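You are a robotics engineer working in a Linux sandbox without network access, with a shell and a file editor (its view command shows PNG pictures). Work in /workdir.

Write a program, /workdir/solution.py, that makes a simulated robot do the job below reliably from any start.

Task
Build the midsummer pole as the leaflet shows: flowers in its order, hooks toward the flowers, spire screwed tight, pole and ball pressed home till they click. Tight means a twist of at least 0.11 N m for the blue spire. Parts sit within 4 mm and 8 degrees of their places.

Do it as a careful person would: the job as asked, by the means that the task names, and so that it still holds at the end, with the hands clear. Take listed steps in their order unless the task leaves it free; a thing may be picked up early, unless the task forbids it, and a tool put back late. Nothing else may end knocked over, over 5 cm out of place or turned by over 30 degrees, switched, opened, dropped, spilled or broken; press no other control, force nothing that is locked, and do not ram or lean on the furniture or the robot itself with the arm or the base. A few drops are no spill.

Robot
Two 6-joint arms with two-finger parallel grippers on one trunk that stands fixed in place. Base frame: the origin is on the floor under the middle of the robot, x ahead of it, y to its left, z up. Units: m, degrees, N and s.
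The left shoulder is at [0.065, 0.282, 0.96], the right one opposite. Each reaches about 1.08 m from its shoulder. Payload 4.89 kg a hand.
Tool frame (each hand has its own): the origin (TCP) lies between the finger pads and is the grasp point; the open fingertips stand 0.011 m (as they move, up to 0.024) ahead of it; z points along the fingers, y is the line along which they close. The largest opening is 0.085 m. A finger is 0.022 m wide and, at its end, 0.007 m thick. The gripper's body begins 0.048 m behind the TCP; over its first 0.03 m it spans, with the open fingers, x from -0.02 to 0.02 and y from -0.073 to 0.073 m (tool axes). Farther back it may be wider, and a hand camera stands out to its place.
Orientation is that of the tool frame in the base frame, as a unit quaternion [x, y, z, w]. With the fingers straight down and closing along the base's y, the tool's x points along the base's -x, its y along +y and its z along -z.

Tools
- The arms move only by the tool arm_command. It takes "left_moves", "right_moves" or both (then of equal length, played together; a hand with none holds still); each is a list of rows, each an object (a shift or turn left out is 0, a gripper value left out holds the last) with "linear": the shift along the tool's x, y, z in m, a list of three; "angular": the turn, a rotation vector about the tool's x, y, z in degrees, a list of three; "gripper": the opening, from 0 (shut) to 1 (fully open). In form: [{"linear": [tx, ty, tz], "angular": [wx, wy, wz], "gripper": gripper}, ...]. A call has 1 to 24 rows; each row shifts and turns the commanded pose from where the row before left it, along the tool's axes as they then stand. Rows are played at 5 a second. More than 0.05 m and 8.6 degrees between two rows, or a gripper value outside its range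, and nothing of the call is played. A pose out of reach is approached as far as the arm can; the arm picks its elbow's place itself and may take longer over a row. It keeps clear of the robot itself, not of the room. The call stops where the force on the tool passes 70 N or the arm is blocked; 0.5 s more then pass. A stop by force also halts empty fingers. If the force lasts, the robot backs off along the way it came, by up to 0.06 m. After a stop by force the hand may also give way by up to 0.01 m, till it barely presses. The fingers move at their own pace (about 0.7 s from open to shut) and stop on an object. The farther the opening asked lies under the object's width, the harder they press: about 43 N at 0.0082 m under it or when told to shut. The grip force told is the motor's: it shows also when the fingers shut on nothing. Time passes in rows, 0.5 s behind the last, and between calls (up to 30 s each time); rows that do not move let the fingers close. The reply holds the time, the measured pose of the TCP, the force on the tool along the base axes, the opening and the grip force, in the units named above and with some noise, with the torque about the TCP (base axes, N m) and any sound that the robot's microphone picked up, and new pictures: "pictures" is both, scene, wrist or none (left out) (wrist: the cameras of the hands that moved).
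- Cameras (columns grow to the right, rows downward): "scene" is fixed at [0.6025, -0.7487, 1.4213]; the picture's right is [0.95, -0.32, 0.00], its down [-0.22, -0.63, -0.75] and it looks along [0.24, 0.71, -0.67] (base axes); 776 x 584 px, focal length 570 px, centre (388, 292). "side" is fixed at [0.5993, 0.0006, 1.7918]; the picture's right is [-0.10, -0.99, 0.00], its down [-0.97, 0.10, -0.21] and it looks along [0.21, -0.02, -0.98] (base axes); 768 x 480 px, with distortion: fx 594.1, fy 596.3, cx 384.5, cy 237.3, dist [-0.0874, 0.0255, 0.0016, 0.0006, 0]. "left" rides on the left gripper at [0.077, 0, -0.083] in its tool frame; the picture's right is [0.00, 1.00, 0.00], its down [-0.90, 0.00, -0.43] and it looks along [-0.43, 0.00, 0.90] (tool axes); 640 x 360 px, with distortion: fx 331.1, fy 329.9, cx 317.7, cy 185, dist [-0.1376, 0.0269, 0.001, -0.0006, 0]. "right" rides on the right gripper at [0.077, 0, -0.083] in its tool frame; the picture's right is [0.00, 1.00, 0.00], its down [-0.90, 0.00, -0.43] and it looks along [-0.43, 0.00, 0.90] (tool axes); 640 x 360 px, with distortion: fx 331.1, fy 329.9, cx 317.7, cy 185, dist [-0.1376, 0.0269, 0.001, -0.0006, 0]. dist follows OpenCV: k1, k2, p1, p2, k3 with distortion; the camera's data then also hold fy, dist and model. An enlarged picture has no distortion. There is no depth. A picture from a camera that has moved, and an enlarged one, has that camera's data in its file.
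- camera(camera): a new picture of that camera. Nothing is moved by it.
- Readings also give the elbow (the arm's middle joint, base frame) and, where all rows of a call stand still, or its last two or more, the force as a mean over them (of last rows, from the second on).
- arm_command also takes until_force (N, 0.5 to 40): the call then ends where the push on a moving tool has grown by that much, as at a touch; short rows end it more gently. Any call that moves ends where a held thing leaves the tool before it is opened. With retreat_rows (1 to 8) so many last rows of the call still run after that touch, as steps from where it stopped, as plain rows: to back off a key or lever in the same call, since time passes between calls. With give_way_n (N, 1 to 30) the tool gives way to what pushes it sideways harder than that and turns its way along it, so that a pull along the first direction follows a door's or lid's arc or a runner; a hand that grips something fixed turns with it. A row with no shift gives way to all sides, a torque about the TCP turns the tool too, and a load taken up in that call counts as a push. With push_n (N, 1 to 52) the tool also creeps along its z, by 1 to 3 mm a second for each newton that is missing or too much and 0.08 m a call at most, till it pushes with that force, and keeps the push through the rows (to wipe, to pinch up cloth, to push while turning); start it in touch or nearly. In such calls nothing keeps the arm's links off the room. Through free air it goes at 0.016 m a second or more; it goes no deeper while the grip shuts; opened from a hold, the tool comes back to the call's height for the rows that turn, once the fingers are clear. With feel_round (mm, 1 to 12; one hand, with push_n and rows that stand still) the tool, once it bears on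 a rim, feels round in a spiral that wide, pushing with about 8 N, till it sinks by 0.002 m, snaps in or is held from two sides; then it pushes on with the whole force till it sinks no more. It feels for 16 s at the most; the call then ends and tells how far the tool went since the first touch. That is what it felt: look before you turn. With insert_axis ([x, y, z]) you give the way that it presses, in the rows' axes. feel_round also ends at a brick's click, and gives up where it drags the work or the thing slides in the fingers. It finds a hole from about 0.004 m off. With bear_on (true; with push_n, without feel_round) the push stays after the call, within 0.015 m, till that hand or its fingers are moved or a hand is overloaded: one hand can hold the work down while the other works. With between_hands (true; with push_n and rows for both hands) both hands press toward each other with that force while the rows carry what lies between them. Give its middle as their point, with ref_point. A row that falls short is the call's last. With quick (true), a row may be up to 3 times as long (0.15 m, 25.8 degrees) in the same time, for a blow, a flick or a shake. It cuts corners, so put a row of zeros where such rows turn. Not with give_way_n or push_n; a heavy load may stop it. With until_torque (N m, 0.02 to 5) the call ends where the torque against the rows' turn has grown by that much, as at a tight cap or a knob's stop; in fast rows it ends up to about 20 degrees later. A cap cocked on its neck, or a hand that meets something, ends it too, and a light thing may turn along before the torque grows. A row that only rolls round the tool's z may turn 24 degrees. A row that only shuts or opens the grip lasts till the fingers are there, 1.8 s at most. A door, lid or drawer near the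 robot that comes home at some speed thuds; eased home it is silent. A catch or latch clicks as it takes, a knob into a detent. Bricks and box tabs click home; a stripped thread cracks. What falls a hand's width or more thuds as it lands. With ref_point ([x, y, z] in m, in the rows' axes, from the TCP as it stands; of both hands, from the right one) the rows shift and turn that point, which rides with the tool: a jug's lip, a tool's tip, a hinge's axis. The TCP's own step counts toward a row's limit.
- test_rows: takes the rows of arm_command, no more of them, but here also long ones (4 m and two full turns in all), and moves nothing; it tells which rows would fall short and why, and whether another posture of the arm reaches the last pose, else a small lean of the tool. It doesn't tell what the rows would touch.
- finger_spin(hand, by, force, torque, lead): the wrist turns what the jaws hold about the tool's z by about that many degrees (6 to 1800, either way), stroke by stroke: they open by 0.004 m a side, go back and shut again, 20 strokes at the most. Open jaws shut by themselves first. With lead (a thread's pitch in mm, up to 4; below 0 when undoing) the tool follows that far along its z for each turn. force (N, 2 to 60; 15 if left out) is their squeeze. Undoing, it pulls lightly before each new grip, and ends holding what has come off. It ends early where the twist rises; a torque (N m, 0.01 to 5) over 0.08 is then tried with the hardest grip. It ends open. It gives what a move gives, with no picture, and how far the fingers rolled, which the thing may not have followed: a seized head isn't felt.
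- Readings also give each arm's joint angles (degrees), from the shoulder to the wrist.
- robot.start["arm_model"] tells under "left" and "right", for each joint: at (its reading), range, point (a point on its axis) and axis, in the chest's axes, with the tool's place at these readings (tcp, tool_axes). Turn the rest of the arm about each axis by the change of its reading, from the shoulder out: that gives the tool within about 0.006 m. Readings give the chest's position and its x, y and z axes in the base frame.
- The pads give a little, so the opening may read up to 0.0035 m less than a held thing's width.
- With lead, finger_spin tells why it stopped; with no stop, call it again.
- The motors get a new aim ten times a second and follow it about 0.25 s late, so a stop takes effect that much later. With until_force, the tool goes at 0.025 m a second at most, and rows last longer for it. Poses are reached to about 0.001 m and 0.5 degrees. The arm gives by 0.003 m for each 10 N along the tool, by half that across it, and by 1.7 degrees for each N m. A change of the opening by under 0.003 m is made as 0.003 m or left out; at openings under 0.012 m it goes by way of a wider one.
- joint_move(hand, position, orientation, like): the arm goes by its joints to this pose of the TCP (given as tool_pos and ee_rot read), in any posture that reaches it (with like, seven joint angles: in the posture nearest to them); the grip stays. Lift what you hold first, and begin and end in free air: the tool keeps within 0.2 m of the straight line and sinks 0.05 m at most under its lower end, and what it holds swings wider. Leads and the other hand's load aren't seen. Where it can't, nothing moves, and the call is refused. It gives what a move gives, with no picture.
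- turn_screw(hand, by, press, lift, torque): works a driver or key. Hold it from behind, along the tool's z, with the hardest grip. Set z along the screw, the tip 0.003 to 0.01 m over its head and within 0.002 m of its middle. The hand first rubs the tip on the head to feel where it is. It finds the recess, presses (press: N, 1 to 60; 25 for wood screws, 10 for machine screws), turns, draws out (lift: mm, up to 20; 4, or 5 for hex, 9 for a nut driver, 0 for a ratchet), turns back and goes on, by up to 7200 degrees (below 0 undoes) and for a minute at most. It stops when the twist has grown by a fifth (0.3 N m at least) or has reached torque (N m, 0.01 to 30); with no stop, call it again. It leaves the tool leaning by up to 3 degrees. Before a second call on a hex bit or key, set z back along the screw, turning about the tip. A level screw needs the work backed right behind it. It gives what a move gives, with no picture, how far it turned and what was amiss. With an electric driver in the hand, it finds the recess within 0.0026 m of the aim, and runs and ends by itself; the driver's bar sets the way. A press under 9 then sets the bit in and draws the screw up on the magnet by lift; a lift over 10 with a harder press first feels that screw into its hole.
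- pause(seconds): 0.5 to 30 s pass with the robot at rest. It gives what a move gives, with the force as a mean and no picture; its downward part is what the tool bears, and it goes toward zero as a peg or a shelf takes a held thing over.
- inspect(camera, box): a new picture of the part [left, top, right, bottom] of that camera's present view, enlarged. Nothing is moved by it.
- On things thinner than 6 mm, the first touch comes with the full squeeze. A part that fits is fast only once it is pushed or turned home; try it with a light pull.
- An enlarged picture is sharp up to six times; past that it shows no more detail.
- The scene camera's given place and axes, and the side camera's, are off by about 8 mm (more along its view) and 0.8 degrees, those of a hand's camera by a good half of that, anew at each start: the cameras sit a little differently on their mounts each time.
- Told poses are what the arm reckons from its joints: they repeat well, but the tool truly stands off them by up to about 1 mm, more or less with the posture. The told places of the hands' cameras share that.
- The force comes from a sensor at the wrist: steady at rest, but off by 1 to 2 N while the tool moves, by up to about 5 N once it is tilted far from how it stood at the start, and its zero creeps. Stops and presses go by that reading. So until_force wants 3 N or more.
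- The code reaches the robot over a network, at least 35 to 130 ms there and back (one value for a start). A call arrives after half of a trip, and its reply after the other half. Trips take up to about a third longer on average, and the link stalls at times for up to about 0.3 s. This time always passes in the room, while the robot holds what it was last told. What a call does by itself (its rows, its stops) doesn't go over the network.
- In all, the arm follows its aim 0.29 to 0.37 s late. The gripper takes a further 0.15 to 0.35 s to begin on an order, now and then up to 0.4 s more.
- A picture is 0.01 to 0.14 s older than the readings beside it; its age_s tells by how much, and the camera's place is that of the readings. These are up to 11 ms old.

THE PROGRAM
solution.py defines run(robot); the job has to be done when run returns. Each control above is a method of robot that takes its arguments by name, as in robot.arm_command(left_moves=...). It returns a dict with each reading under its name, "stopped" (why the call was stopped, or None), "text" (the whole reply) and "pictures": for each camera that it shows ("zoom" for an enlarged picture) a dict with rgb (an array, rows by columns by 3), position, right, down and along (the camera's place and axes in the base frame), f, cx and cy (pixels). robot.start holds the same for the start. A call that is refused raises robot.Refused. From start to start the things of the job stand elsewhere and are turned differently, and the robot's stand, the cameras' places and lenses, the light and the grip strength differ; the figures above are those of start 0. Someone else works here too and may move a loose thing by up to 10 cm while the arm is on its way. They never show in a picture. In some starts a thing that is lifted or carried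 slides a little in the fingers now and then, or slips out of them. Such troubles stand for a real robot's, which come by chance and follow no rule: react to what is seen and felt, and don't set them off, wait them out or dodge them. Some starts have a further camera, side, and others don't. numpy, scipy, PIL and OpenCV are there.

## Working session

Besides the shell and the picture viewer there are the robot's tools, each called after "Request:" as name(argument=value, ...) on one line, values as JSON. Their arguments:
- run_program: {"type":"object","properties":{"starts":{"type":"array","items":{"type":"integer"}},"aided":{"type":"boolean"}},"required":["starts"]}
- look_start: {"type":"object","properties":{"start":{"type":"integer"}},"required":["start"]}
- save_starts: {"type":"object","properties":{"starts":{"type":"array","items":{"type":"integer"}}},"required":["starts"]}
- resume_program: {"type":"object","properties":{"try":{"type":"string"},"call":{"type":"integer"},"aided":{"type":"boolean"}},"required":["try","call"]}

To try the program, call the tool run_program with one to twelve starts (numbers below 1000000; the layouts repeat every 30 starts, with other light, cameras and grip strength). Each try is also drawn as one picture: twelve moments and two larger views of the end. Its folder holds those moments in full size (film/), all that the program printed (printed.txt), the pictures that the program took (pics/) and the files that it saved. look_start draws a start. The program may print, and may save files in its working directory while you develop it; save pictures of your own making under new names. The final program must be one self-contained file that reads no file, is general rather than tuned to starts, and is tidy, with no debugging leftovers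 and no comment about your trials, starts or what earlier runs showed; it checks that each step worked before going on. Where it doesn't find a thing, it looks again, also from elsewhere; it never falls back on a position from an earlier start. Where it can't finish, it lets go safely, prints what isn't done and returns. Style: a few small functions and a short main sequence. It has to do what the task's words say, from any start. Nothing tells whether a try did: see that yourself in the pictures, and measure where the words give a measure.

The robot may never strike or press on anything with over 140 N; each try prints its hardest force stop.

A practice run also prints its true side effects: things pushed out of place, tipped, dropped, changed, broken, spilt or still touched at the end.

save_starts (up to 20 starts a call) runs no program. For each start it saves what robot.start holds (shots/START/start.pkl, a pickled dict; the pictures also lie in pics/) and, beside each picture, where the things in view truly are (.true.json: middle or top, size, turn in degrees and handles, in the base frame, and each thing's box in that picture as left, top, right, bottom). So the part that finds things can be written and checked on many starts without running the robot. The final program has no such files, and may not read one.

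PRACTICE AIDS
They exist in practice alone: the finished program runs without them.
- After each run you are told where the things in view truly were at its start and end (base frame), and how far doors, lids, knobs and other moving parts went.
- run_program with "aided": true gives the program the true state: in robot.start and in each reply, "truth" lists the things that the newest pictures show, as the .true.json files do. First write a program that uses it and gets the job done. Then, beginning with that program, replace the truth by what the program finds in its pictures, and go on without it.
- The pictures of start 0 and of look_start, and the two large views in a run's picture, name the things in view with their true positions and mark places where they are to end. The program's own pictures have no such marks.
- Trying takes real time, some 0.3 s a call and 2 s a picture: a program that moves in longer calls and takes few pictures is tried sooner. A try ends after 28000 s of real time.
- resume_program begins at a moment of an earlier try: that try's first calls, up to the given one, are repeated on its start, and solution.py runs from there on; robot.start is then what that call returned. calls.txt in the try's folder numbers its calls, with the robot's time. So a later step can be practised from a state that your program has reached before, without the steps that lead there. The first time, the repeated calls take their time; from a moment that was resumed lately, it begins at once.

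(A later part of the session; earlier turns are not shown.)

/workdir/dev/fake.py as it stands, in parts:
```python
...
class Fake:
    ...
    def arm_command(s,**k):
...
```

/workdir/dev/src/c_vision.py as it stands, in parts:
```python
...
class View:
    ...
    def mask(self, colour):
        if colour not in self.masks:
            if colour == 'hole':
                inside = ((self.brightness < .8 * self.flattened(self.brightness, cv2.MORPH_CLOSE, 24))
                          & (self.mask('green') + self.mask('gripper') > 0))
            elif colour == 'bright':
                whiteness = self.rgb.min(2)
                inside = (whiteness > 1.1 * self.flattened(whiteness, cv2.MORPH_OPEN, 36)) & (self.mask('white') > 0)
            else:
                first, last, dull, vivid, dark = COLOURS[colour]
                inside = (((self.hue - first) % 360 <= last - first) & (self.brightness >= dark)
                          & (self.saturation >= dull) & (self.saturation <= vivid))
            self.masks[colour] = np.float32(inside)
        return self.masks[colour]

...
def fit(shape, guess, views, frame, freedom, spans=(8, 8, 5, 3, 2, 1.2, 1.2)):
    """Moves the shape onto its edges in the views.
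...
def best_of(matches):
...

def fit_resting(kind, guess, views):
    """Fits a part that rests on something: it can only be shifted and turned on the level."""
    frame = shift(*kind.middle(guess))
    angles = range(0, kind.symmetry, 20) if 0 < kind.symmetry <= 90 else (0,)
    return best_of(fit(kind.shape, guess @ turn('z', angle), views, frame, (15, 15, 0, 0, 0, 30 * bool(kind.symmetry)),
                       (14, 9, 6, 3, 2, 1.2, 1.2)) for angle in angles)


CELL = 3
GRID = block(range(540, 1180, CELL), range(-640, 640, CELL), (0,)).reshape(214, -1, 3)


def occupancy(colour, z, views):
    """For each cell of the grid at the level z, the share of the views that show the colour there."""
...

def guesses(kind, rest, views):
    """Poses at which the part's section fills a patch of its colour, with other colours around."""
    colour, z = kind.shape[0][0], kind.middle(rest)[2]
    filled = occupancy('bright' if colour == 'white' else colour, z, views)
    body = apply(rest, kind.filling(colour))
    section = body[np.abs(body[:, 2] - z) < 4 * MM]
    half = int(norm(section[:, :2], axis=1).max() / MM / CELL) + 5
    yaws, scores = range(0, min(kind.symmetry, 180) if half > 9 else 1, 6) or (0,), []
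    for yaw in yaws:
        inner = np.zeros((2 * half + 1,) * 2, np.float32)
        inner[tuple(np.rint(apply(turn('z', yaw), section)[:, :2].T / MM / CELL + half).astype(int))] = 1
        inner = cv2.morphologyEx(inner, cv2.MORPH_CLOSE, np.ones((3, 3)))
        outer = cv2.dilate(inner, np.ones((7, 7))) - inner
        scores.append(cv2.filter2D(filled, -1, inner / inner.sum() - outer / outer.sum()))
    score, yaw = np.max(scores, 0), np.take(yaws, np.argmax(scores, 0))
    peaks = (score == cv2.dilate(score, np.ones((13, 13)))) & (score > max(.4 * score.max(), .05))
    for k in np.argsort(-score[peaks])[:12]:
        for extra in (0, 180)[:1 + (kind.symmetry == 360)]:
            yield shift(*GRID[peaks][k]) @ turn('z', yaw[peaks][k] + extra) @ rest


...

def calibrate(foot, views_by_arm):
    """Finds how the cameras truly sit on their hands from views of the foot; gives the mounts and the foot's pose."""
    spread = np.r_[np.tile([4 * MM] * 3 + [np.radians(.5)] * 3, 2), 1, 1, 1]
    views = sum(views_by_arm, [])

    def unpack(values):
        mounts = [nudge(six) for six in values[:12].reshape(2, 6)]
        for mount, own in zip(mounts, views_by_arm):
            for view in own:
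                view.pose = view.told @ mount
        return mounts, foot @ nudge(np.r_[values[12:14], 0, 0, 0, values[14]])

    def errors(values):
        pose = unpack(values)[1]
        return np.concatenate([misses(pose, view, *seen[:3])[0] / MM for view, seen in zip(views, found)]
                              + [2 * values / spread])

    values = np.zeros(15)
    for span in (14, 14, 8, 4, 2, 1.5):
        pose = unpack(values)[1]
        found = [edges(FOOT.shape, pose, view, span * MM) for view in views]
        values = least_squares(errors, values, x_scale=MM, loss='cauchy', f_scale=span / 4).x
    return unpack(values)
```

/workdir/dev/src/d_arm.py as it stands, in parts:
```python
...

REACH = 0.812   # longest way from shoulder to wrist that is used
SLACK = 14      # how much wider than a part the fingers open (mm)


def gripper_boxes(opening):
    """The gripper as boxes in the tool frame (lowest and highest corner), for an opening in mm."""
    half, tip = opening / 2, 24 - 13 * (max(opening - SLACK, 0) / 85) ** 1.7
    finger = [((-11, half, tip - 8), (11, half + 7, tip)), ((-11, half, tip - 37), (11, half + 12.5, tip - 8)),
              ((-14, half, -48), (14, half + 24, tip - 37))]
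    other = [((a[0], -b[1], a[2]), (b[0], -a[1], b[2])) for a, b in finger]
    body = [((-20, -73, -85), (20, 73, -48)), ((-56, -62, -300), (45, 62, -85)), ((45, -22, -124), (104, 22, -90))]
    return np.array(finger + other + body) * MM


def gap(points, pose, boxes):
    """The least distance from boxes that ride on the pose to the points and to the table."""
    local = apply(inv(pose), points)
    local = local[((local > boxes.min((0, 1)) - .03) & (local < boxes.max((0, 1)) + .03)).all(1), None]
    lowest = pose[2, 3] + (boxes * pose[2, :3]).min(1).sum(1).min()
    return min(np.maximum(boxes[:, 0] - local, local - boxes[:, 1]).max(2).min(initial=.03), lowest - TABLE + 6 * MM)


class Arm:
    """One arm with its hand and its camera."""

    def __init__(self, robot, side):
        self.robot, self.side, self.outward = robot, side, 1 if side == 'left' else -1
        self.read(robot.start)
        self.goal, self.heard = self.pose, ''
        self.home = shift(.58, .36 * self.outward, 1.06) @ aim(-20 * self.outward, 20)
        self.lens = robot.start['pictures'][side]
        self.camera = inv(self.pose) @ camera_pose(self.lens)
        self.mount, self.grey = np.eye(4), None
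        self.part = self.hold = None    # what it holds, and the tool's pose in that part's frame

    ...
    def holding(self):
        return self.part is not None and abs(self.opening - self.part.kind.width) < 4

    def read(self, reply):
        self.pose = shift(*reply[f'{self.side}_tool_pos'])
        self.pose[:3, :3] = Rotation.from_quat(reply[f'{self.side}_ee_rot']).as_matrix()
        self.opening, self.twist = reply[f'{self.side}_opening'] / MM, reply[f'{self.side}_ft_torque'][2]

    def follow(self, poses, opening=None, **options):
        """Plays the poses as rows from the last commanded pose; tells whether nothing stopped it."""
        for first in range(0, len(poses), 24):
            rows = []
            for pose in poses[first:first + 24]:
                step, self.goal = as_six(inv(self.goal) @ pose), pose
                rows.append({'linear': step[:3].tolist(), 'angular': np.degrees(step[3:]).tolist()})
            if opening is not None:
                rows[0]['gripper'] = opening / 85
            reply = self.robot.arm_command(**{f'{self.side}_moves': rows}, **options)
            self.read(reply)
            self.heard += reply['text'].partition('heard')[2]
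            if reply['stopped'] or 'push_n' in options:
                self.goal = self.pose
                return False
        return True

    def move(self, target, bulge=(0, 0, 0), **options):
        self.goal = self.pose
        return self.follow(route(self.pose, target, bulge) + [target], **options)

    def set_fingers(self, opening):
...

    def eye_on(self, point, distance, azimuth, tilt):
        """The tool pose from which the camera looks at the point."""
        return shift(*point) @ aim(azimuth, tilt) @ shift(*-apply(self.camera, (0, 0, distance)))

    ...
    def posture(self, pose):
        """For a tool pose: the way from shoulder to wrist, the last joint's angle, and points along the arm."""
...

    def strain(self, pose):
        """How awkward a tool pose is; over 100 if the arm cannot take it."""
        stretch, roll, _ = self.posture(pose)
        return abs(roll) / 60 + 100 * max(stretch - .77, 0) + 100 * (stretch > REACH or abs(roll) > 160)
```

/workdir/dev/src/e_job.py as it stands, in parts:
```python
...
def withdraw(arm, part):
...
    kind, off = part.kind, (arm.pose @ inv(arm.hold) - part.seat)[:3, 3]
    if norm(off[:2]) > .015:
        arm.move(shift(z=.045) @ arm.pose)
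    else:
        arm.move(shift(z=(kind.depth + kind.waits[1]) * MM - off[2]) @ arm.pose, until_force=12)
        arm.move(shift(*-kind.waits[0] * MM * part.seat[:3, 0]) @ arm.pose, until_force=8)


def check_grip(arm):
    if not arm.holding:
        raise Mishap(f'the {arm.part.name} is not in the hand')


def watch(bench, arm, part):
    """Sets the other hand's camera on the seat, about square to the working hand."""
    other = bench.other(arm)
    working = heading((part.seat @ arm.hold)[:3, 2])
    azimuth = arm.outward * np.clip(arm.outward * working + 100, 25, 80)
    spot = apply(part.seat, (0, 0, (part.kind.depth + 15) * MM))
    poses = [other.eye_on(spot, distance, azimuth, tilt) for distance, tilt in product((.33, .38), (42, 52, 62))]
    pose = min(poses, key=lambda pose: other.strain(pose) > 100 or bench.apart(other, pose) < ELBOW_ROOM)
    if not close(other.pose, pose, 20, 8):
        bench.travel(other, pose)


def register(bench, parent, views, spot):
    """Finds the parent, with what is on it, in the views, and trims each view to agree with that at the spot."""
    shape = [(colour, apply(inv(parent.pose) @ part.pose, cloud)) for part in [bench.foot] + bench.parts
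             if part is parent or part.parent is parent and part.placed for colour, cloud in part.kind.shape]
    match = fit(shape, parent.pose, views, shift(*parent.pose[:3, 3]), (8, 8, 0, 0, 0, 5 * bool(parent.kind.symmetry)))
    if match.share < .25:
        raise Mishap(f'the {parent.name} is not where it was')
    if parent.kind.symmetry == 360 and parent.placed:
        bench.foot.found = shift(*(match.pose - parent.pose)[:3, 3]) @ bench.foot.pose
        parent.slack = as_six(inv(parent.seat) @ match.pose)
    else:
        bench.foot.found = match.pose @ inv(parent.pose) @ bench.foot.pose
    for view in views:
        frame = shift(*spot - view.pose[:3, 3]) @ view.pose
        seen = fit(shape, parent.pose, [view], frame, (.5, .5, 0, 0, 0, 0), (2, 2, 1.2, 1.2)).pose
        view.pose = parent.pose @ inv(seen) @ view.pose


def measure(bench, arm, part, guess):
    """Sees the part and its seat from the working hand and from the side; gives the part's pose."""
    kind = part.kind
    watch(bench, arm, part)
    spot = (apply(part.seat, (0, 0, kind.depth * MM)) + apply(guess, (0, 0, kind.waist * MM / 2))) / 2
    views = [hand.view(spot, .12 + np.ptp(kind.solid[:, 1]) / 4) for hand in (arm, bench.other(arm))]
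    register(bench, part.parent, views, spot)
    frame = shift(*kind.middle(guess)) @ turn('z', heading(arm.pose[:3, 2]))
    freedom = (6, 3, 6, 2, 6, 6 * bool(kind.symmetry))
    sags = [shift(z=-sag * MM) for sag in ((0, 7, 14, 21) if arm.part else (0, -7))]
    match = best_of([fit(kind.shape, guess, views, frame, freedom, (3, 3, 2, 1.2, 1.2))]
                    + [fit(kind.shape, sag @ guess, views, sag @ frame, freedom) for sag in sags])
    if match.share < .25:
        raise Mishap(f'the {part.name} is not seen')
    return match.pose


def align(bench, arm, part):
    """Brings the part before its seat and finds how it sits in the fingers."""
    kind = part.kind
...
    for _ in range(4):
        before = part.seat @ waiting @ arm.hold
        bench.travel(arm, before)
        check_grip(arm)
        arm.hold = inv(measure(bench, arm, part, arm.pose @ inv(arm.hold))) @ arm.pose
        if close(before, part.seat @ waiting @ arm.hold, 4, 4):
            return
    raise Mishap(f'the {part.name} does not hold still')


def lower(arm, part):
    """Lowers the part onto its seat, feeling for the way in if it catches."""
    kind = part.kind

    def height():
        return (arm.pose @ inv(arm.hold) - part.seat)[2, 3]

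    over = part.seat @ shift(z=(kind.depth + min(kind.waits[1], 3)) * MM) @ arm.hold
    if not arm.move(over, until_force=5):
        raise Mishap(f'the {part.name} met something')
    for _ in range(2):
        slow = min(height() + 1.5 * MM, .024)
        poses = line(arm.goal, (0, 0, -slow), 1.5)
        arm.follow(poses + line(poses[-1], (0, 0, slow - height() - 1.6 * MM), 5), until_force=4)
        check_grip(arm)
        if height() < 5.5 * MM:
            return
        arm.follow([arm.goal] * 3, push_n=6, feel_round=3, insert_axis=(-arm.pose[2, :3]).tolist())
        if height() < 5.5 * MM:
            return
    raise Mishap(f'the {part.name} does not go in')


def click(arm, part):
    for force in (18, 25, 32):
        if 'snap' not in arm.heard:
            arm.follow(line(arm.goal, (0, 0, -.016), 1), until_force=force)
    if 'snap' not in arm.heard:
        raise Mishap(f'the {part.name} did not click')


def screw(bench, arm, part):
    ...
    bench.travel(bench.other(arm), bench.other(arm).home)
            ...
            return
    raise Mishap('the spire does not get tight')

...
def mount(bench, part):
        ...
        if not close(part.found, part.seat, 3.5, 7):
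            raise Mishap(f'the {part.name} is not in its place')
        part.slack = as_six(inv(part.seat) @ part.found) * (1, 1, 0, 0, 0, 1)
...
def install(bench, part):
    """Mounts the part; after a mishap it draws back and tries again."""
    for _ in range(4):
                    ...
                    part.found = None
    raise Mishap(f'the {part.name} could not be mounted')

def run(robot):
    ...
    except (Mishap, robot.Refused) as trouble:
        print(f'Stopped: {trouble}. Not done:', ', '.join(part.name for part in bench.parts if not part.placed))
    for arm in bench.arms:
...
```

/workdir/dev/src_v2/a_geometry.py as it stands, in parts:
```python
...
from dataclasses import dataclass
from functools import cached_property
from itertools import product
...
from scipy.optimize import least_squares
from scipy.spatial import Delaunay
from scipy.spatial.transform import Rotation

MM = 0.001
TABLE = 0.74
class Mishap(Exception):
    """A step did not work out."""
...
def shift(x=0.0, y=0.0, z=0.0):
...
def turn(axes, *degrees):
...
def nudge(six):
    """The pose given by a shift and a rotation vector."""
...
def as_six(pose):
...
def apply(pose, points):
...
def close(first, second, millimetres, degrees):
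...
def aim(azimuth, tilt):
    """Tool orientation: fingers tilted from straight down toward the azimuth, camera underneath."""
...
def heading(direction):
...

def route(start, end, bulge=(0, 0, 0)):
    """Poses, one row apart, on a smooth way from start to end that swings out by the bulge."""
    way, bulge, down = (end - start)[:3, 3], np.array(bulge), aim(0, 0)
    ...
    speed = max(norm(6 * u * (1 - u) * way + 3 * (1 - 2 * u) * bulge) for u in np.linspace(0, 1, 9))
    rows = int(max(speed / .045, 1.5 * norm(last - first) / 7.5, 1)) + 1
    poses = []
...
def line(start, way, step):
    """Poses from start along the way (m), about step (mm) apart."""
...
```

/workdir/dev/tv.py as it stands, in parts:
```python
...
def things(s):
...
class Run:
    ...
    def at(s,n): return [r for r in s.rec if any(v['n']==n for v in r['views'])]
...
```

```bash
cd /workdir/dev; cp -r src src_v3; python - <<'E'
s=open('src/a_geometry.py').read()
s=s.replace("from functools import cached_property","from functools import cache, cached_property")
s=s.replace("from scipy.spatial import Delaunay\n","from scipy.spatial import Delaunay, cKDTree\nfrom scipy.spatial.distance import cdist\n")
s=s.replace('''def route(start, end, bulge=(0, 0, 0)):
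    """Poses, one row apart, on a smooth way from start to end that swings out by the bulge."""''','''def route(start, end, bulge=(0, 0, 0), step=45):
    """Poses, at most a step (mm) apart, on a smooth way from start to end that swings out by the bulge."""''')
s=s.replace("max(speed / .045,","max(speed / (step * MM),")
open('src/a_geometry.py','w').write(s)
E
cat > src/b_kit.py <<'E'
# ---------------------------------------------------------------- the kit (sizes in mm)

def block(xs, ys, zs):
    return np.array(list(product(xs, ys, zs))) * MM


def square(*levels):
    """The corners of squares (half width, height) about the z axis."""
    return np.vstack([block((-half, half), (-half, half), (z,)) for half, z in levels])


def lathe(*rings, at=(0, 0), sides=24):
    """Points on rings (radius, height) about an upright axis."""
    angles = np.arange(sides) * 2 * np.pi / sides
    return np.array([(at[0] + r * np.cos(a), at[1] + r * np.sin(a), z) for r, z in rings for a in angles]) * MM


def globe(radius, height, lowest=0, step=15):
    angles = np.radians(range(lowest, 181, step))
    return lathe(*zip(radius * np.sin(angles), height - radius * np.cos(angles)), sides=360 // step)


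def fingertips(opening):
    """How far the fingertips stand ahead of the TCP at this opening."""
    return 24 - 13 * (opening / 85) ** 1.7


@dataclass(eq=False)
class Grip:
    """One way to hold a part."""
    pose: np.ndarray    # of the tool, in the part's frame
    width: float
    opening: float      # before and after
    rank: float         # how poor it is for mounting


SPARE, UNFIT = 12, 100      # ranks of grips for parts that have fallen, and of those that only serve to move a part
ANY_TILT = [sign * tilt for tilt in range(45, 180, 15) for sign in (1, -1)]


def grips(point, width, bite, tilts, azimuths=(0,), rank=0, frame=np.eye(4)):
    """Grips whose fingertips reach past the point by the bite. The tilts are in order of preference."""
    centre = shift(*np.multiply(point, MM)) @ frame
    return [Grip(centre @ aim(azimuth, tilt) @ shift(z=(bite - fingertips(width)) * MM), width, width + slack, rank + k + tight)
            for (k, tilt), azimuth, (slack, tight) in product(enumerate(tilts), azimuths, ((14, 0), (7, 6)))]


MARKS = ('hole', 'heart')   # flat pieces that lie inside a part's outline


@dataclass(eq=False)
class Kind:
    """What the program knows about one kind of part."""
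    shape: list             # convex pieces, each a colour and its corners; the first is the body
    waist: float            # height of the body's middle
    grips: list = ()
    symmetry: int = 360     # turn about z that leaves it the same; 0 if it is round
    twins: list = ()        # further turns, about its middle, that leave it the same
    stands: float = 0       # height of its underside over the table, as supplied
    lies: tuple = ()        # tilts about y at which it can come to rest
    depth: float = 18       # how far it goes in or on
    waits: tuple = (0, 22)  # where it is held to be measured: in front of its seat, and over its entry
    clicks: bool = False

    def middle(self, pose):
        return apply(pose, (0, 0, self.waist * MM))

    def filling(self, *colours):
        """Points that fill the part's pieces of these colours."""
        clouds = []
        for cloud in (cloud for colour, cloud in self.shape if colour in colours):
            low, high = cloud.min(0) / MM, cloud.max(0) / MM
            spacing = 7 if min(high[:2] - low[:2]) > 50 else 4
            grid = block(*[np.linspace(a, b, int((b - a) / spacing) + 2) for a, b in zip(low, high)])
            clouds += [cloud[::len(cloud) // 60 + 1], grid[Delaunay(cloud).find_simplex(grid, tol=1e-6) >= 0]]
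        return np.vstack(clouds)

    @cached_property
    def solid(self):
        return self.filling(*{colour for colour, _ in self.shape} - set(MARKS))

    @cached_property
    def turns(self):
        middle = shift(z=self.waist * MM)
        return [middle @ twin @ turn('z', angle) @ inv(middle)
                for twin in (np.eye(4), *self.twins) for angle in range(0, 360, self.symmetry or 15)]

    @cached_property
    def supplied(self):
        return shift(z=TABLE + self.stands * MM)

    @cached_property
    def rests(self):
        """Its poses on the bare table, with the middle over the origin."""
        poses = [turn('y', tilt) @ shift(z=-self.waist * MM) for tilt in (0,) * (not self.stands) + self.lies]
        return [shift(z=TABLE - apply(pose, self.solid)[:, 2].min()) @ pose for pose in poses]


def flower(colour):
    petals = [(colour, lathe((4.6, 47), (4.6, 57), at=(8.4 * np.sin(a), 8.4 * np.cos(a)), sides=12))
              for a in np.radians(range(0, 360, 60))]
    heart = [('heart', lathe((4.3, 58)))] * (colour == 'white')    # white petals hardly stand out from the table
    holds = (grips((0, 0, 52), 26, 8.3, (30, 38, 46), (0, 15, 30, 45)) + grips((0, 0, 52), 26, 4, ANY_TILT, rank=SPARE)
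             + grips((0, 0, 32), 8, 3, ANY_TILT, rank=SPARE + 6))
    return Kind(petals + heart + [('wood', lathe((3, 0), (4, 1.5), (4, 47)))], 52, holds, 60, stands=6, lies=(80, 180))


def bar(half, hook, depth):
    hooks = [('wood', block(xs, (y - 2.5, y + 2.5), zs))
             for y in (hook, -hook) for xs, zs in (((-37, -11), (3, 8)), ((-41, -37), (3, 13)))]
    holds = []
    for side in (-1, 1):
        for aside, (rank, tilt) in product((15, 30), enumerate((45, 55, 35))):
            point = (0, side * aside, 1.5 + 11 * np.sin(np.radians(tilt)))
            holds += grips(point, 22, 0, (-tilt,), (90 * side,), rank + aside / 15)
        for sign in (1, -1):
            holds += grips((-26, side * hook, 6.5), 5, -3, np.multiply((35, 50, 130, 145), sign), (90 - 90 * sign,), UNFIT)
    return Kind([('green', block((-11, 11), (-half, half), (0, 14)))] + hooks, 7, holds,
                lies=(90, 180), depth=depth, waits=(35, 20))


def wreath(radius):
    beads = [globe(4.75, 0, step=30) + np.array([0, np.sin(a), np.cos(a)]) * (radius - 4.2) * MM + (0, 0, radius * MM)
             for a in np.radians(range(0, 361, 20))]
    holds = (grips((0, 0, radius), 2 * radius, 4.5, (40, 46, 52))
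             + grips((0, 0, radius), 2 * radius, 2.2, (80, -80, 90, -90), rank=SPARE))
    return Kind([('green', np.vstack(pair)) for pair in zip(beads, beads[1:])], radius, holds, 180,
                [turn('x', angle) for angle in range(15, 360, 15)], stands=6, lies=(90,), depth=radius - 7, waits=(34, 0))


def rack(depth, width, height):
    return Kind([('wood', block((-depth / 2, depth / 2), (-width / 2, width / 2), (0, height)))], height, symmetry=180)


FLOWER_ORDER = ('white', 'blue', 'yellow', 'pink', 'red', 'purple', 'orange')
FLOWER_HOLES = [(-66, 37 * k) for k in range(3, -4, -1)]
BIRCH_HOLES = [(20, 105), (20, -105)]
RACKS = rack(103, 230, 24), rack(89, 230, 24), rack(56, 270, 11)
FOOT = Kind([('green', block((-88, 48), (-135, 135), (6, 24))), ('hole', square((7.4, 24)))]
            + [('hole', lathe((4.4, 24), at=hole)) for hole in FLOWER_HOLES + BIRCH_HOLES], 24)
BIRCH = Kind([('green', lathe((4.5, 48), (12.3, 54), (16.4, 61), (16.8, 67), (15.5, 77), (12.6, 86), (7.3, 95), (2, 100.5))),
              ('pale', lathe((3, 0), (4, 1.5), (4, 48)))], 68,
             grips((0, 0, 66), 33, 9.4, (35, 43, 51)) + grips((0, 0, 66), 33, 8, ANY_TILT, rank=SPARE),
             symmetry=0, stands=6, lies=(79,))
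POLE = Kind([('green', lathe((11.9, 18), (11.9, 162))), ('wood', square((6, 0), (7, 2), (7, 18))),
             ('wood', square((5, 162), (5, 231), (3.4, 233.5))), ('steel', lathe((2.6, 234), (2.6, 246), (1.5, 247.7)))], 90,
            grips((0, 0, 82), 24, 8.5, (46, 52), range(0, 90, 15))
            + grips((0, 0, 110), 24, 4.5, (60, -60, 75, -75, 90, -90), range(0, 90, 15), SPARE),
            symmetry=90, stands=6, lies=(90,), clicks=True)
SLEEVE = Kind([('green', lathe((12, 0), (12, 46)))], 23,
              grips((0, 0, 35), 23, 8.6, (35, 43, 51)) + grips((0, 0, 31), 23, 4.5, ANY_TILT[:8], rank=SPARE)
              + grips((0, 0, 23), 46, 5, (0,), rank=UNFIT, frame=turn('x', 90)),
              symmetry=0, twins=[turn('x', 180)], lies=(90,), depth=72)
SPIRE = Kind([('blue', lathe((13, 0), (13.6, 1), (13.6, 16), (7.1, 36))), ('wood', lathe((3.5, 36), (3.5, 46), (2.3, 48)))], 10,
             grips((0, 0, 17), 27, 8.1, (33,)) + grips((0, 0, 13), 27, 5, ANY_TILT, rank=UNFIT),
             symmetry=0, lies=(90, 108), depth=12)
BALL = Kind([('yellow', globe(12.6, 14.1, 45)), ('yellow', lathe((8.6, 0), (8.6, 5)))], 14.1,
            grips((0, 0, 14.4), 25.4, 6.9, (35, 42)) + grips((0, 0, 14.1), 25.4, 5, ANY_TILT, rank=SPARE),
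            symmetry=0, lies=(72, 110, 145, 180), depth=12, clicks=True)
LONG_BAR, SHORT_BAR, LARGE_WREATH, SMALL_WREATH = bar(104, 92, 86), bar(54, 42, 26), wreath(25.3), wreath(20.4)


@dataclass(eq=False)
class Part:
    name: str
    kind: Kind
    parent: 'Part' = None
    offset: tuple = ()          # of its seat from the parent's origin
    found: np.ndarray = None    # where it was last seen
    placed: bool = False
    slack: tuple = (0,) * 6     # how it sits off its seat, within its play

    @property
    def seat(self):
        return self.parent.pose @ shift(*np.multiply(self.offset, MM))

    @property
    def pose(self):
        return self.seat @ nudge(self.slack) if self.placed else self.found


def leaflet():
    """The foot, and the parts in the order in which the leaflet mounts them."""
    foot = Part('foot', FOOT)
    pole = Part('pole', POLE, foot, (0, 0, 6))
    long_bar, short_bar = Part('long bar', LONG_BAR, pole, (0, 0, 162)), Part('short bar', SHORT_BAR, pole, (0, 0, 222))
    spire = Part('spire', SPIRE, pole, (0, 0, 236))
    return foot, [
        *(Part(f'{colour} flower', flower(colour), foot, (*hole, 6)) for colour, hole in zip(FLOWER_ORDER, FLOWER_HOLES)),
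        *(Part(f'{side} birch', BIRCH, foot, (*hole, 6)) for side, hole in zip(('left', 'right'), BIRCH_HOLES)),
        pole, long_bar, Part('sleeve', SLEEVE, pole, (0, 0, 176)), short_bar, spire, Part('ball', BALL, spire, (0, 0, 36)),
        Part('large left wreath', LARGE_WREATH, long_bar, (-25, 92, -34.8)),
        Part('large right wreath', LARGE_WREATH, long_bar, (-25, -92, -34.8)),
        Part('small left wreath', SMALL_WREATH, short_bar, (-25, 42, -25)),
        Part('small right wreath', SMALL_WREATH, short_bar, (-25, -42, -25))]


E
python - <<'E'
s=open('src/c_vision.py').read()
old=s[s.index("def fit_resting("):s.index("CELL = 3")]
new='''def fit_resting(kind, guess, views):
    """Fits a part that rests on something. Only a fallen one that is seen from several sides may leave its level."""
    fallen = guess[2, 2] < .99
    free = fallen and len(views) > 1
    frame = shift(*kind.middle(guess)) @ turn('z', heading(guess[:3, 2]))
    freedom = (15, 15, 4 * free, 5 * bool(free and kind.symmetry), 10 * free, 30 * bool(fallen or kind.symmetry))
    angles = range(0, kind.symmetry, 20) if 0 < kind.symmetry <= 90 else (0,)
    return best_of(fit(kind.shape, guess @ turn('z', angle), views, frame, freedom, (14, 9, 6, 3, 2, 1.2, 1.2))
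                   for angle in angles)


'''
s=s.replace(old,new)
old=s[s.index("def guesses("):s.index("def calibrate(")]
new='''def guesses(kind, rest, views, mask):
    """Poses at which the section of the part's body fills a patch of the mask, with none of it around."""
    z = kind.middle(rest)[2]
    filled = occupancy(mask, z, views)
    body = apply(rest, kind.filling(kind.shape[0][0]))
    section = body[np.abs(body[:, 2] - z) < 4 * MM]
    half = int(norm(section[:, :2], axis=1).max() / MM / CELL) + 5
    period = kind.symmetry if rest[2, 2] > .99 else 360
    long = half > 10 and period >= 180
    yaws, scores = range(0, 180, 6) if long else (0,), []
    for yaw in yaws:
        inner = np.zeros((2 * half + 1,) * 2, np.float32)
        inner[tuple(np.rint(apply(turn('z', yaw), section)[:, :2].T / MM / CELL + half).astype(int))] = 1
        inner = cv2.morphologyEx(inner, cv2.MORPH_CLOSE, np.ones((3, 3)))
        outer = cv2.dilate(inner, np.ones((7, 7))) - inner
        scores.append(cv2.filter2D(filled, -1, inner / inner.sum() - outer / outer.sum()))
    score, yaw = np.max(scores, 0), np.take(yaws, np.argmax(scores, 0))
    peaks = (score == cv2.dilate(score, np.ones((13, 13)))) & (score > max(.3 * score.max(), .05))
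    for k in np.argsort(-score[peaks])[:16]:
        for extra in range(0, 360, 180 if long else 45) if period == 360 else (0,):
            yield shift(*GRID[peaks][k]) @ turn('z', yaw[peaks][k] + extra) @ rest


def search(kind, views, rests=(), possible=lambda pose: True):
    """Places where the views may show such a part, standing as supplied or in one of the rests."""
    colour = kind.shape[0][0]
    masks = {'white': ['bright'], 'green': ['green', 'hole'][:1 + bool(rests)]}.get(colour, [colour])
    return [fit_resting(kind, guess, views) for rest in (kind.supplied, *rests) for mask in masks
            for guess in guesses(kind, rest, views, mask) if possible(guess)]


'''
s=s.replace(old,new)
s=s.replace("cv2.MORPH_CLOSE, 24))","cv2.MORPH_CLOSE, 30))")
open('src/c_vision.py','w').write(s)

s=open('src/d_arm.py').read()
old=s[s.index("REACH ="):s.index("    finger = [")]
new='''REACH = 0.812   # longest way from shoulder to wrist that is used


@cache
def gripper_boxes(opening):
    """The gripper as boxes in the tool frame (lowest and highest corner), for an opening in mm."""
    half, tip = opening / 2, fingertips(max(opening - 12, 0))
'''
s=s.replace(old,new)
old=s[s.index("def gap("):s.index("class Arm:")]
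new='''def gap(points, pose, boxes):
    """The least distance from boxes that ride on the pose to the points; the table, being well known, counts less."""
    local = apply(inv(pose), points)
    local = local[((local > boxes.min((0, 1)) - .03) & (local < boxes.max((0, 1)) + .03)).all(1), None]
    lowest = pose[2, 3] + (boxes * pose[2, :3]).min(1).sum(1).min()
    return min(np.maximum(boxes[:, 0] - local, local - boxes[:, 1]).max(2).min(initial=.03), lowest - TABLE + 4 * MM
               if lowest > TABLE - MM else -1)


'''
s=s.replace(old,new)
s=s.replace("        self.goal, self.heard = self.pose, ''\n","        self.heard = ''\n")
s=s.replace("self.part = self.hold = None    # what it holds, and the tool's pose in that part's frame","self.part = self.grip = self.hold = None    # what it holds, how, and the tool's pose in that part's frame")
s=s.replace("return self.part is not None and abs(self.opening - self.part.kind.width) < 4","return self.part is not None and 1 < self.opening < self.grip.width + 4")
s=s.replace("""        self.opening, self.twist = reply[f'{self.side}_opening'] / MM, reply[f'{self.side}_ft_torque'][2]""","""        self.opening = reply[f'{self.side}_opening'] / MM""")
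old=s[s.index("    def follow("):s.index("    def eye_on(")]
new='''    def follow(self, poses, opening=None, **options):
        """Plays the poses as rows; tells whether nothing stopped it."""
        steps = [as_six(inv(before) @ pose) for before, pose in zip([self.pose] + poses, poses)]
        rows = [{'linear': step[:3].tolist(), 'angular': np.degrees(step[3:]).tolist()} for step in steps]
        if opening is not None:
            rows[0]['gripper'] = opening / 85
        for first in range(0, len(rows), 24):
            reply = self.robot.arm_command(**{f'{self.side}_moves': rows[first:first + 24]}, **options)
            self.read(reply)
            self.heard += reply['text'].partition('heard')[2]
            if reply['stopped']:
                return False
        return True

    def move(self, target, bulge=(0, 0, 0), **options):
        return self.follow(route(self.pose, target, bulge, 28 if self.part else 45) + [target], **options)

    def set_fingers(self, opening):
        self.follow([self.pose], opening)

'''
s=s.replace(old,new)
old=s[s.index("    def strain("):]
new='''    def strain(self, pose):
        """How awkward a tool pose is; over 100 if the arm cannot take it."""
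        stretch, roll, points = self.posture(pose)
        sideways = abs(pose[:3, 2] @ (points[5] - points[4])) > .12     # the wrist's axes would fall in line
        impossible = stretch > REACH or abs(roll) > 160 or sideways or points[4, 2] < TABLE + .08
        return abs(roll) / 60 + 100 * max(stretch - .77, 0) + 100 * impossible

    def room(self, pose, opening, points):
        """How far gripper and wrist stand from the points."""
        wrist = cdist(self.posture(pose)[2][4:7], points[points[:, 2] > TABLE + .1]).min(initial=1) - .06
        return min(gap(points, pose, gripper_boxes(round(opening))), wrist)


'''
s=s.replace(old,new)
open('src/d_arm.py','w').write(s)
E
cat > src/e_bench.py <<'E'
# ---------------------------------------------------------------- the bench

# Points looked at from above: x, y (both for the left hand), azimuth and tilt. Later rounds look from elsewhere.
LOOKOUTS = [((.84, .27, -45, 6), (.98, .27, 0, 8), (.77, .20, 0, -12)),
            ((.72, .08, 10, -12), (.90, .42, -20, 10), (.88, .02, -70, 15))]
CALIBRATION = ((-20, 8), (15, 30), (-60, 40))     # azimuths and tilts from which the foot is looked at
ELBOW_ROOM = .17    # least distance between the two arms' middle lines


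class Bench:
    """The two arms, the parts, and what is known about where they are."""

    def __init__(self, robot):
        self.arms = [Arm(robot, 'left'), Arm(robot, 'right')]
        self.foot, self.parts = leaflet()
        self.racks = [Part('rack', kind) for kind in RACKS]

    def other(self, arm):
        return self.arms[arm is self.arms[0]]

    def obstacles(self, without=None):
        absent = [without] + [arm.part for arm in self.arms]
        return np.vstack([apply(part.pose, part.kind.solid) for part in [self.foot] + self.racks + self.parts
                          if part.pose is not None and part not in absent] or [np.zeros((0, 3))])

    def apart(self, arm, pose):
        """How far the arm is from the other one when its tool has that pose."""
        other = self.other(arm)
        return cdist(arm.posture(pose)[2], other.posture(other.pose)[2]).min()

    def clear_way(self, arm, target, opening):
        """The bulge of the shortest way to the target that is in reach and keeps clear of things."""
        points = self.obstacles()

        def room(pose):
            free = min(arm.room(pose, opening, points), self.apart(arm, pose) - ELBOW_ROOM + .025)
            if not arm.part:
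                return free
            load = np.array([[arm.part.kind.solid.min(0), arm.part.kind.solid.max(0)]])
            return min(free, gap(points, pose @ inv(arm.hold), load))

        ends = [(end[:3, 3], room(end) - 2 * MM) for end in (arm.pose, target)]
        options = []
        for back, rise in sorted(product((0, .1, .2, .3), (0, .05, .1, .16, .24, .32)), key=norm):
            fault = 0
            for pose in route(arm.pose, target, (-back, 0, rise))[:-1]:
                wanted = min(.025, *(free + .1 * norm(pose[:3, 3] - end) for end, free in ends))
                fault += max(wanted - room(pose), 0) + .01 * (arm.strain(pose) > 100)
            options.append((fault, (-back, 0, rise)))
            if not fault:
                break
        return min(options)[1]

    def travel(self, arm, target, opening=None):
        """Moves a hand through free air, after sending the other hand home if it is in the way."""
        other = self.other(arm)
        if min(self.apart(arm, pose) for pose in route(arm.pose, target)) < ELBOW_ROOM and not other.part:
            other.move(other.home, self.clear_way(other, other.home, other.opening))
        if not arm.move(target, self.clear_way(arm, target, opening or arm.opening), opening=opening):
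            raise Mishap(f'the {arm.side} arm was stopped on its way')

    def look(self, arm, point, distance, azimuth, tilt, height=1):
        """A picture of the point; the hand leans more or keeps farther off where it has to."""
        points = self.obstacles()
        poses = [arm.eye_on(point, distance + farther, azimuth * arm.outward, tilt + more)
                 for more, farther in product((0, 15, 30), (0, .06, .12))]
        self.travel(arm, min(poses, key=lambda pose: arm.strain(pose) > 100 or arm.room(pose, 85, points) < .02))
        return arm.view(point, height)

    def overviews(self):
        """Yields rounds of pictures of the whole table."""
        for lookouts in LOOKOUTS:
            yield [self.look(arm, (x, y * arm.outward - .04, TABLE), .45, azimuth, tilt)
                   for arm in self.arms for x, y, azimuth, tilt in lookouts]

    def vacancy(self, kind):
        """A test of whether such a part, at some pose, would be clear of what is known to be there."""
        tree = cKDTree(self.obstacles())
        return lambda pose: np.mean(tree.query(apply(pose, kind.solid), distance_upper_bound=4 * MM)[0] < 1) < .4

    def take_stock(self, views):
        """Finds the racks and the loose parts that stand as supplied, the surest first."""
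        loose = self.racks + [part for part in self.parts if not part.placed]
        for part in loose:
            part.found = None
        matches = [(kind, match) for kind in dict.fromkeys(part.kind for part in loose)
                   for match in search(kind, views, possible=self.vacancy(kind)) if match.share > .38]
        for kind, match in sorted(matches, key=lambda pair: -pair[1].share):
            part = next((part for part in loose if part.kind is kind and part.found is None), None)
            if part and self.vacancy(kind)(match.pose):
                part.found = match.pose

    def find(self, part):
        """Looks for a part that is not where it was: it may lie any way up on the table, the foot or a rack."""
        kind, size = part.kind, .06 + np.ptp(part.kind.solid, axis=0).max()
        rests = [shift(z=level * MM) @ rest for level in (0, 24) for rest in kind.rests]
        for views in self.overviews():
            self.take_stock(views)
            part.found = None
            vacant = self.vacancy(kind)
            leads = sorted(search(kind, views, rests, vacant), key=lambda match: -match.share)
            spots = [kind.middle(match.pose) for match in leads if match.share > .2 and vacant(match.pose)]
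            for spot in [spot for k, spot in enumerate(spots) if cdist([spot], spots[:k] or [(0, 0, 0)]).min() > .03][:3]:
                arm = self.arms[int(spot[1] < self.foot.pose[1, 3])]
                closer = [self.look(arm, spot, .24, azimuth, tilt, size) for azimuth, tilt in ((-55, 20), (0, -5), (45, 15))]
                matches = search(kind, closer, rests, lambda pose: norm(kind.middle(pose) - spot) < .04 and vacant(pose))
                match = best_of(match for match in matches if vacant(match.pose))
                if match.share > .4:
                    part.found = match.pose
                    return
        raise Mishap(f'the {part.name} is not found')

    def find_foot(self):
        """Looks for the foot anew, from where the hands stand."""
        views = [arm.view(self.foot.pose[:3, 3], 1) for arm in self.arms]
        match = best_of(search(FOOT, views, possible=lambda pose: close(pose, self.foot.pose, 150, 60)))
        if match.share > .25:
            self.foot.found = match.pose

    def survey(self):
        """Calibrates the cameras on the foot, then finds the parts."""
        for views in self.overviews():
            foot = best_of(match for view in views for match in search(FOOT, [view]))
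            if foot.share > .3:
                break
        else:
            raise Mishap('the foot is not found')
        closer = [[self.look(arm, apply(foot.pose, (-.02, 0, .024)), .32, azimuth, tilt, .22)
                   for azimuth, tilt in CALIBRATION] for arm in self.arms]
        guess = max(foot.pose, foot.pose @ shift(-.04) @ turn('z', 180),
                    key=lambda pose: sum(fit_resting(FOOT, pose, [view]).share for view in sum(closer, [])))
        mounts, self.foot.found = calibrate(guess, [closer[0] + views[:3], closer[1] + views[3:]])
        for arm, mount in zip(self.arms, mounts):
            arm.mount = mount
        self.take_stock(views)


# ---------------------------------------------------------------- choosing a grip

@dataclass
class Plan:
    """How to move a part from one pose to another."""
    cost: float
    arm: Arm = None
    grip: Grip = None
    take: np.ndarray = None         # the tool's pose on the part at the first pose
    hold: np.ndarray = None         # and at the second, which may differ by a symmetry of the part
    stopover: np.ndarray = None     # the second pose, if it is not the seat


def handling(bench, part, pose, rise=45):
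    """A function that tells how well an arm can use a grip on the part at that pose: the cost, and the tool's pose on it."""
    points = np.vstack([bench.obstacles(without=part), apply(pose, part.kind.solid)])
    points = points[norm(points - pose[:3, 3], axis=1) < .45]

    @cache
    def best(arm, grip):
        options = [(100, None)]
        for hold in (symmetry @ grip.pose for symmetry in part.kind.turns):
            tool = pose @ hold
            if abs(tool[2, 1]) < .3 and tool[2, 2] < .1:
                cost = max(arm.strain(tool), arm.strain(shift(z=rise * MM) @ tool)) + 30 * abs(tool[2, 1])
                if cost < 100:
                    room = arm.room(tool, grip.opening, points) / MM
                    options.append((cost + max(5 - room, 0) ** 2 + 100 * (room < 1), hold))
        return min(options, key=lambda option: option[0])
    return best


def cheapest(bench, part, here, there, mounting=True):
    """The best plan from one handling to another."""
    best = Plan(100)
    for grip, arm in product(sorted(part.kind.grips, key=lambda grip: grip.rank), bench.arms):
        cost = grip.rank / (1 if mounting else 10) + 5 - 10 * part.pose[1, 3] * arm.outward
        if cost < best.cost and cost + here(arm, grip)[0] < best.cost:
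            (first, take), (second, hold) = here(arm, grip), there(arm, grip)
            best = min(best, Plan(cost + first + second, arm, grip, take, hold), key=lambda plan: plan.cost)
    return best


def stopovers(bench, part):
    """Yields poses in which the part could be put down on free patches of the table."""
    tree = cKDTree(bench.obstacles(without=part)[:, :2])
    spots = list(block((700, 750, 800), range(-440, 441, 40), (0,)))
    spots.sort(key=lambda spot: norm((spot - part.pose[:3, 3])[:2]) - 5 * min(tree.query(spot[:2])[0], .1))
    for spot, rest, yaw in product(spots[:6], part.kind.rests, sorted(range(-180, 180, 30), key=abs)):
        pose = shift(*spot) @ turn('z', yaw) @ rest
        body = apply(pose, part.kind.solid)[:, :2]
        if tree.query(body)[0].min() > .015 and body[:, 0].min() > .63:
            yield pose


def plan(bench, part):
    """The best plan that takes the part to its seat, or else to a stopover where it can be gripped anew."""
    here, seat = handling(bench, part, part.pose), handling(bench, part, part.seat, part.kind.depth + 3)
    best = cheapest(bench, part, here, seat)
    for pose in stopovers(bench, part) if best.cost > 45 else ():
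        between = handling(bench, part, pose)
        first = cheapest(bench, part, here, between, mounting=False)
        if first.arm:
            first.cost += 5 + min(cheapest(bench, part, between, seat).cost, 50 - 10 * pose[2, 2])
            first.stopover = pose
            best = min(best, first, key=lambda plan: plan.cost)
        if best.cost < 45:
            break
    if not best.arm:
        raise Mishap(f'there is no room to take the {part.name}')
    return best


E
cat > src/f_job.py <<'E'
# ---------------------------------------------------------------- the steps

def approach(bench, part):
    """Brings a hand before the part and looks closely where it is; gives the plan for it."""
    kind = part.kind
    for _ in range(6):
        if part.found is None:
            bench.find(part)
        first, views = plan(bench, part), []
        arm, ready = first.arm, part.pose @ first.take @ shift(z=-.06)
        if kind is POLE:    # only its square top shows how it is turned
            views = [bench.look(arm, apply(part.pose, (0, 0, .2)), .24, azimuth, 25, .12) for azimuth in (-35, 10)]
        bench.travel(arm, ready, first.grip.opening)
        views.append(arm.view(kind.middle(part.pose), .04 + np.ptp(kind.solid[:, 1:], axis=0).max()))
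        match = fit_resting(kind, part.pose, views)
        part.found = match.pose if match.matched[-1] > .3 * match.looked[-1] + 3 else None
        if part.found is not None:
            for way in plan(bench, part), first:
                if way.arm is arm and close(ready, part.pose @ way.take @ shift(z=-.06), 15, 16):
                    return way
    raise Mishap(f'the {part.name} is not seen clearly')


def pick(bench, part):
    """Takes the part and lifts it; gives the plan for it."""
    way = approach(bench, part)
    arm, target = way.arm, part.pose @ way.take
    arm.move(target @ shift(z=-.06), opening=way.grip.opening)
    arm.move(target, until_force=8)
    arm.part, arm.grip, arm.hold, arm.heard = part, way.grip, way.hold, ''
    if close(arm.pose, target, 3, 3):
        arm.set_fingers(0)
    if abs(arm.opening - way.grip.width) > 4:
        let_go(arm)
        part.found = None
        raise Mishap(f'the fingers missed the {part.name}')
    withdraw(arm)
    return way


def check_grip(arm):
    if not arm.holding:
        raise Mishap(f'the {arm.part.name} is not in the hand')


def withdraw(arm):
    """Lifts the held part clear of what it rests on, or off its seat."""
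    kind, seat = arm.part.kind, arm.part.seat
    off = kind.middle(arm.pose @ inv(arm.hold)) - kind.middle(seat)
    if norm(off[:2]) > .015 or off[2] < -.015:
        arm.move(shift(z=.045) @ arm.pose)
    elif arm.move(shift(z=(kind.depth + kind.waits[1]) * MM - off[2]) @ arm.pose, until_force=8):
        arm.move(shift(*-kind.waits[0] * MM * seat[:3, 0]) @ arm.pose, until_force=8)


def let_go(arm):
    arm.set_fingers(min(arm.grip.opening, arm.grip.width + 10))
    arm.part = None
    arm.move(arm.pose @ shift(z=-.06))


def put_down(bench, arm, pose):
    bench.travel(arm, shift(z=.04) @ pose @ arm.hold)
    check_grip(arm)
    arm.follow(line(arm.pose, (0, 0, -.045), 3), until_force=4)
    arm.part.found = pose
    let_go(arm)


def fetch(bench, part):
    """Gets the part into a hand that can mount it, with a change of grip on the table if need be; gives the arm."""
    for _ in range(4):
        way = pick(bench, part)
        if way.stopover is None:
            return way.arm
        put_down(bench, way.arm, way.stopover)
    raise Mishap(f'there is no grip to mount the {part.name} with')


def watch(bench, arm, part):
    """Sets the other hand's camera on the seat, about square to the working hand."""
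    other = bench.other(arm)
    working = heading((part.seat @ arm.hold)[:3, 2])
    azimuth = arm.outward * np.clip(arm.outward * working + 100, 25, 80)
    spot = apply(part.seat, (0, 0, (part.kind.depth + 15) * MM))
    poses = [other.eye_on(spot, distance, azimuth, tilt) for distance, tilt in product((.33, .38), (42, 52, 62))]
    pose = min(poses, key=lambda pose: other.strain(pose) > 100 or bench.apart(other, pose) < ELBOW_ROOM)
    if not close(other.pose, pose, 20, 8):
        bench.travel(other, pose)


def register(bench, parent, views, spot):
    """Finds the parent, with what is on it, in the views, and trims each view to agree with that at the spot."""
    shape = [(colour, apply(inv(parent.pose) @ part.pose, cloud)) for part in [bench.foot] + bench.parts
             if part is parent or part.parent is parent and part.placed for colour, cloud in part.kind.shape]
    frame, turning = shift(*parent.pose[:3, 3]), bool(parent.kind.symmetry)
    match = fit(shape, parent.pose, views, frame, (8, 8, 0, 0, 0, 5 * turning))
    if match.share < .5 and turning:
        match = best_of([match] + [fit(shape, parent.pose @ turn('z', yaw), views, frame, (8, 8, 0, 0, 0, 5))
                                   for yaw in (-14, -7, 7)])
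    if match.share < .25:
        bench.find_foot()
        raise Mishap(f'the {parent.name} is not where it was')
    if parent.kind.symmetry == 360 and parent.placed:
        bench.foot.found = shift(*(match.pose - parent.pose)[:3, 3]) @ bench.foot.pose
        parent.slack = as_six(inv(parent.seat) @ match.pose)
    else:
        bench.foot.found = match.pose @ inv(parent.pose) @ bench.foot.pose
    for view in views:
        frame = shift(*spot - view.pose[:3, 3]) @ view.pose
        seen = fit(shape, parent.pose, [view], frame, (.5, .5, 0, 0, 0, 0), (2, 2, 1.2, 1.2)).pose
        view.pose = parent.pose @ inv(seen) @ view.pose


def measure(bench, arm, part):
    """Sees the part, in the hand or on its seat, from the working hand and from the side; gives its pose."""
    kind = part.kind

    def expected():
        return arm.pose @ inv(arm.hold) if arm.part else part.seat

    watch(bench, arm, part)
    spot = (apply(part.seat, (0, 0, kind.depth * MM)) + apply(expected(), (0, 0, kind.waist * MM / 2))) / 2
    views = [hand.view(spot, .12 + np.ptp(kind.solid[:, 1]) / 4) for hand in (arm, bench.other(arm))]
    register(bench, part.parent, views, spot)
    guess = expected()
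    frame = shift(*kind.middle(guess)) @ turn('z', heading(arm.pose[:3, 2]))
    freedom = (6, 3, 6, 2, 6, 6 * bool(kind.symmetry))
    sags = [shift(z=-sag * MM) for sag in ((0, 7, 14, 21) if arm.part else (0, -7))]
    match = best_of([fit(kind.shape, guess, views, frame, freedom, (3, 3, 2, 1.2, 1.2))]
                    + [fit(kind.shape, sag @ guess, views, sag @ frame, freedom) for sag in sags])
    if match.share < .25:
        raise Mishap(f'the {part.name} is not seen')
    return match.pose


def align(bench, arm, part):
    """Brings the part before its seat and finds how it sits in the fingers."""
    kind = part.kind
    waiting = shift(-kind.waits[0] * MM, 0, (kind.depth + kind.waits[1]) * MM)
    for _ in range(4):
        before = part.seat @ waiting @ arm.hold
        bench.travel(arm, before)
        check_grip(arm)
        arm.hold = inv(measure(bench, arm, part)) @ arm.pose
        if close(before, part.seat @ waiting @ arm.hold, 5, 4):
            return
    raise Mishap(f'the {part.name} does not hold still')


def lower(arm, part):
    """Lowers the part onto its seat, feeling for the way in if it catches."""
    kind = part.kind

    def height():
        return (arm.pose @ inv(arm.hold) - part.seat)[2, 3]

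    if not arm.move(part.seat @ shift(z=(kind.depth + min(kind.waits[1], 3)) * MM) @ arm.hold, until_force=5):
        raise Mishap(f'the {part.name} met something')
    for _ in range(2):
        slow = min(height() + 1.5 * MM, .024)
        poses = line(arm.pose, (0, 0, -slow), 1.5)
        arm.follow(poses + line(poses[-1], (0, 0, slow - height() - 1.6 * MM), 5), until_force=6)
        check_grip(arm)
        if height() < 5.5 * MM:
            return
        arm.follow([arm.pose] * 3, push_n=6, feel_round=3, insert_axis=(-arm.pose[2, :3]).tolist())
        if height() < 5.5 * MM:
            return
    raise Mishap(f'the {part.name} does not go in')


def click(arm, part):
    for force in (18, 25, 32):
        if 'snap' not in arm.heard:
            arm.follow(line(arm.pose, (0, 0, -.016), 1), until_force=force)
    if 'snap' not in arm.heard:
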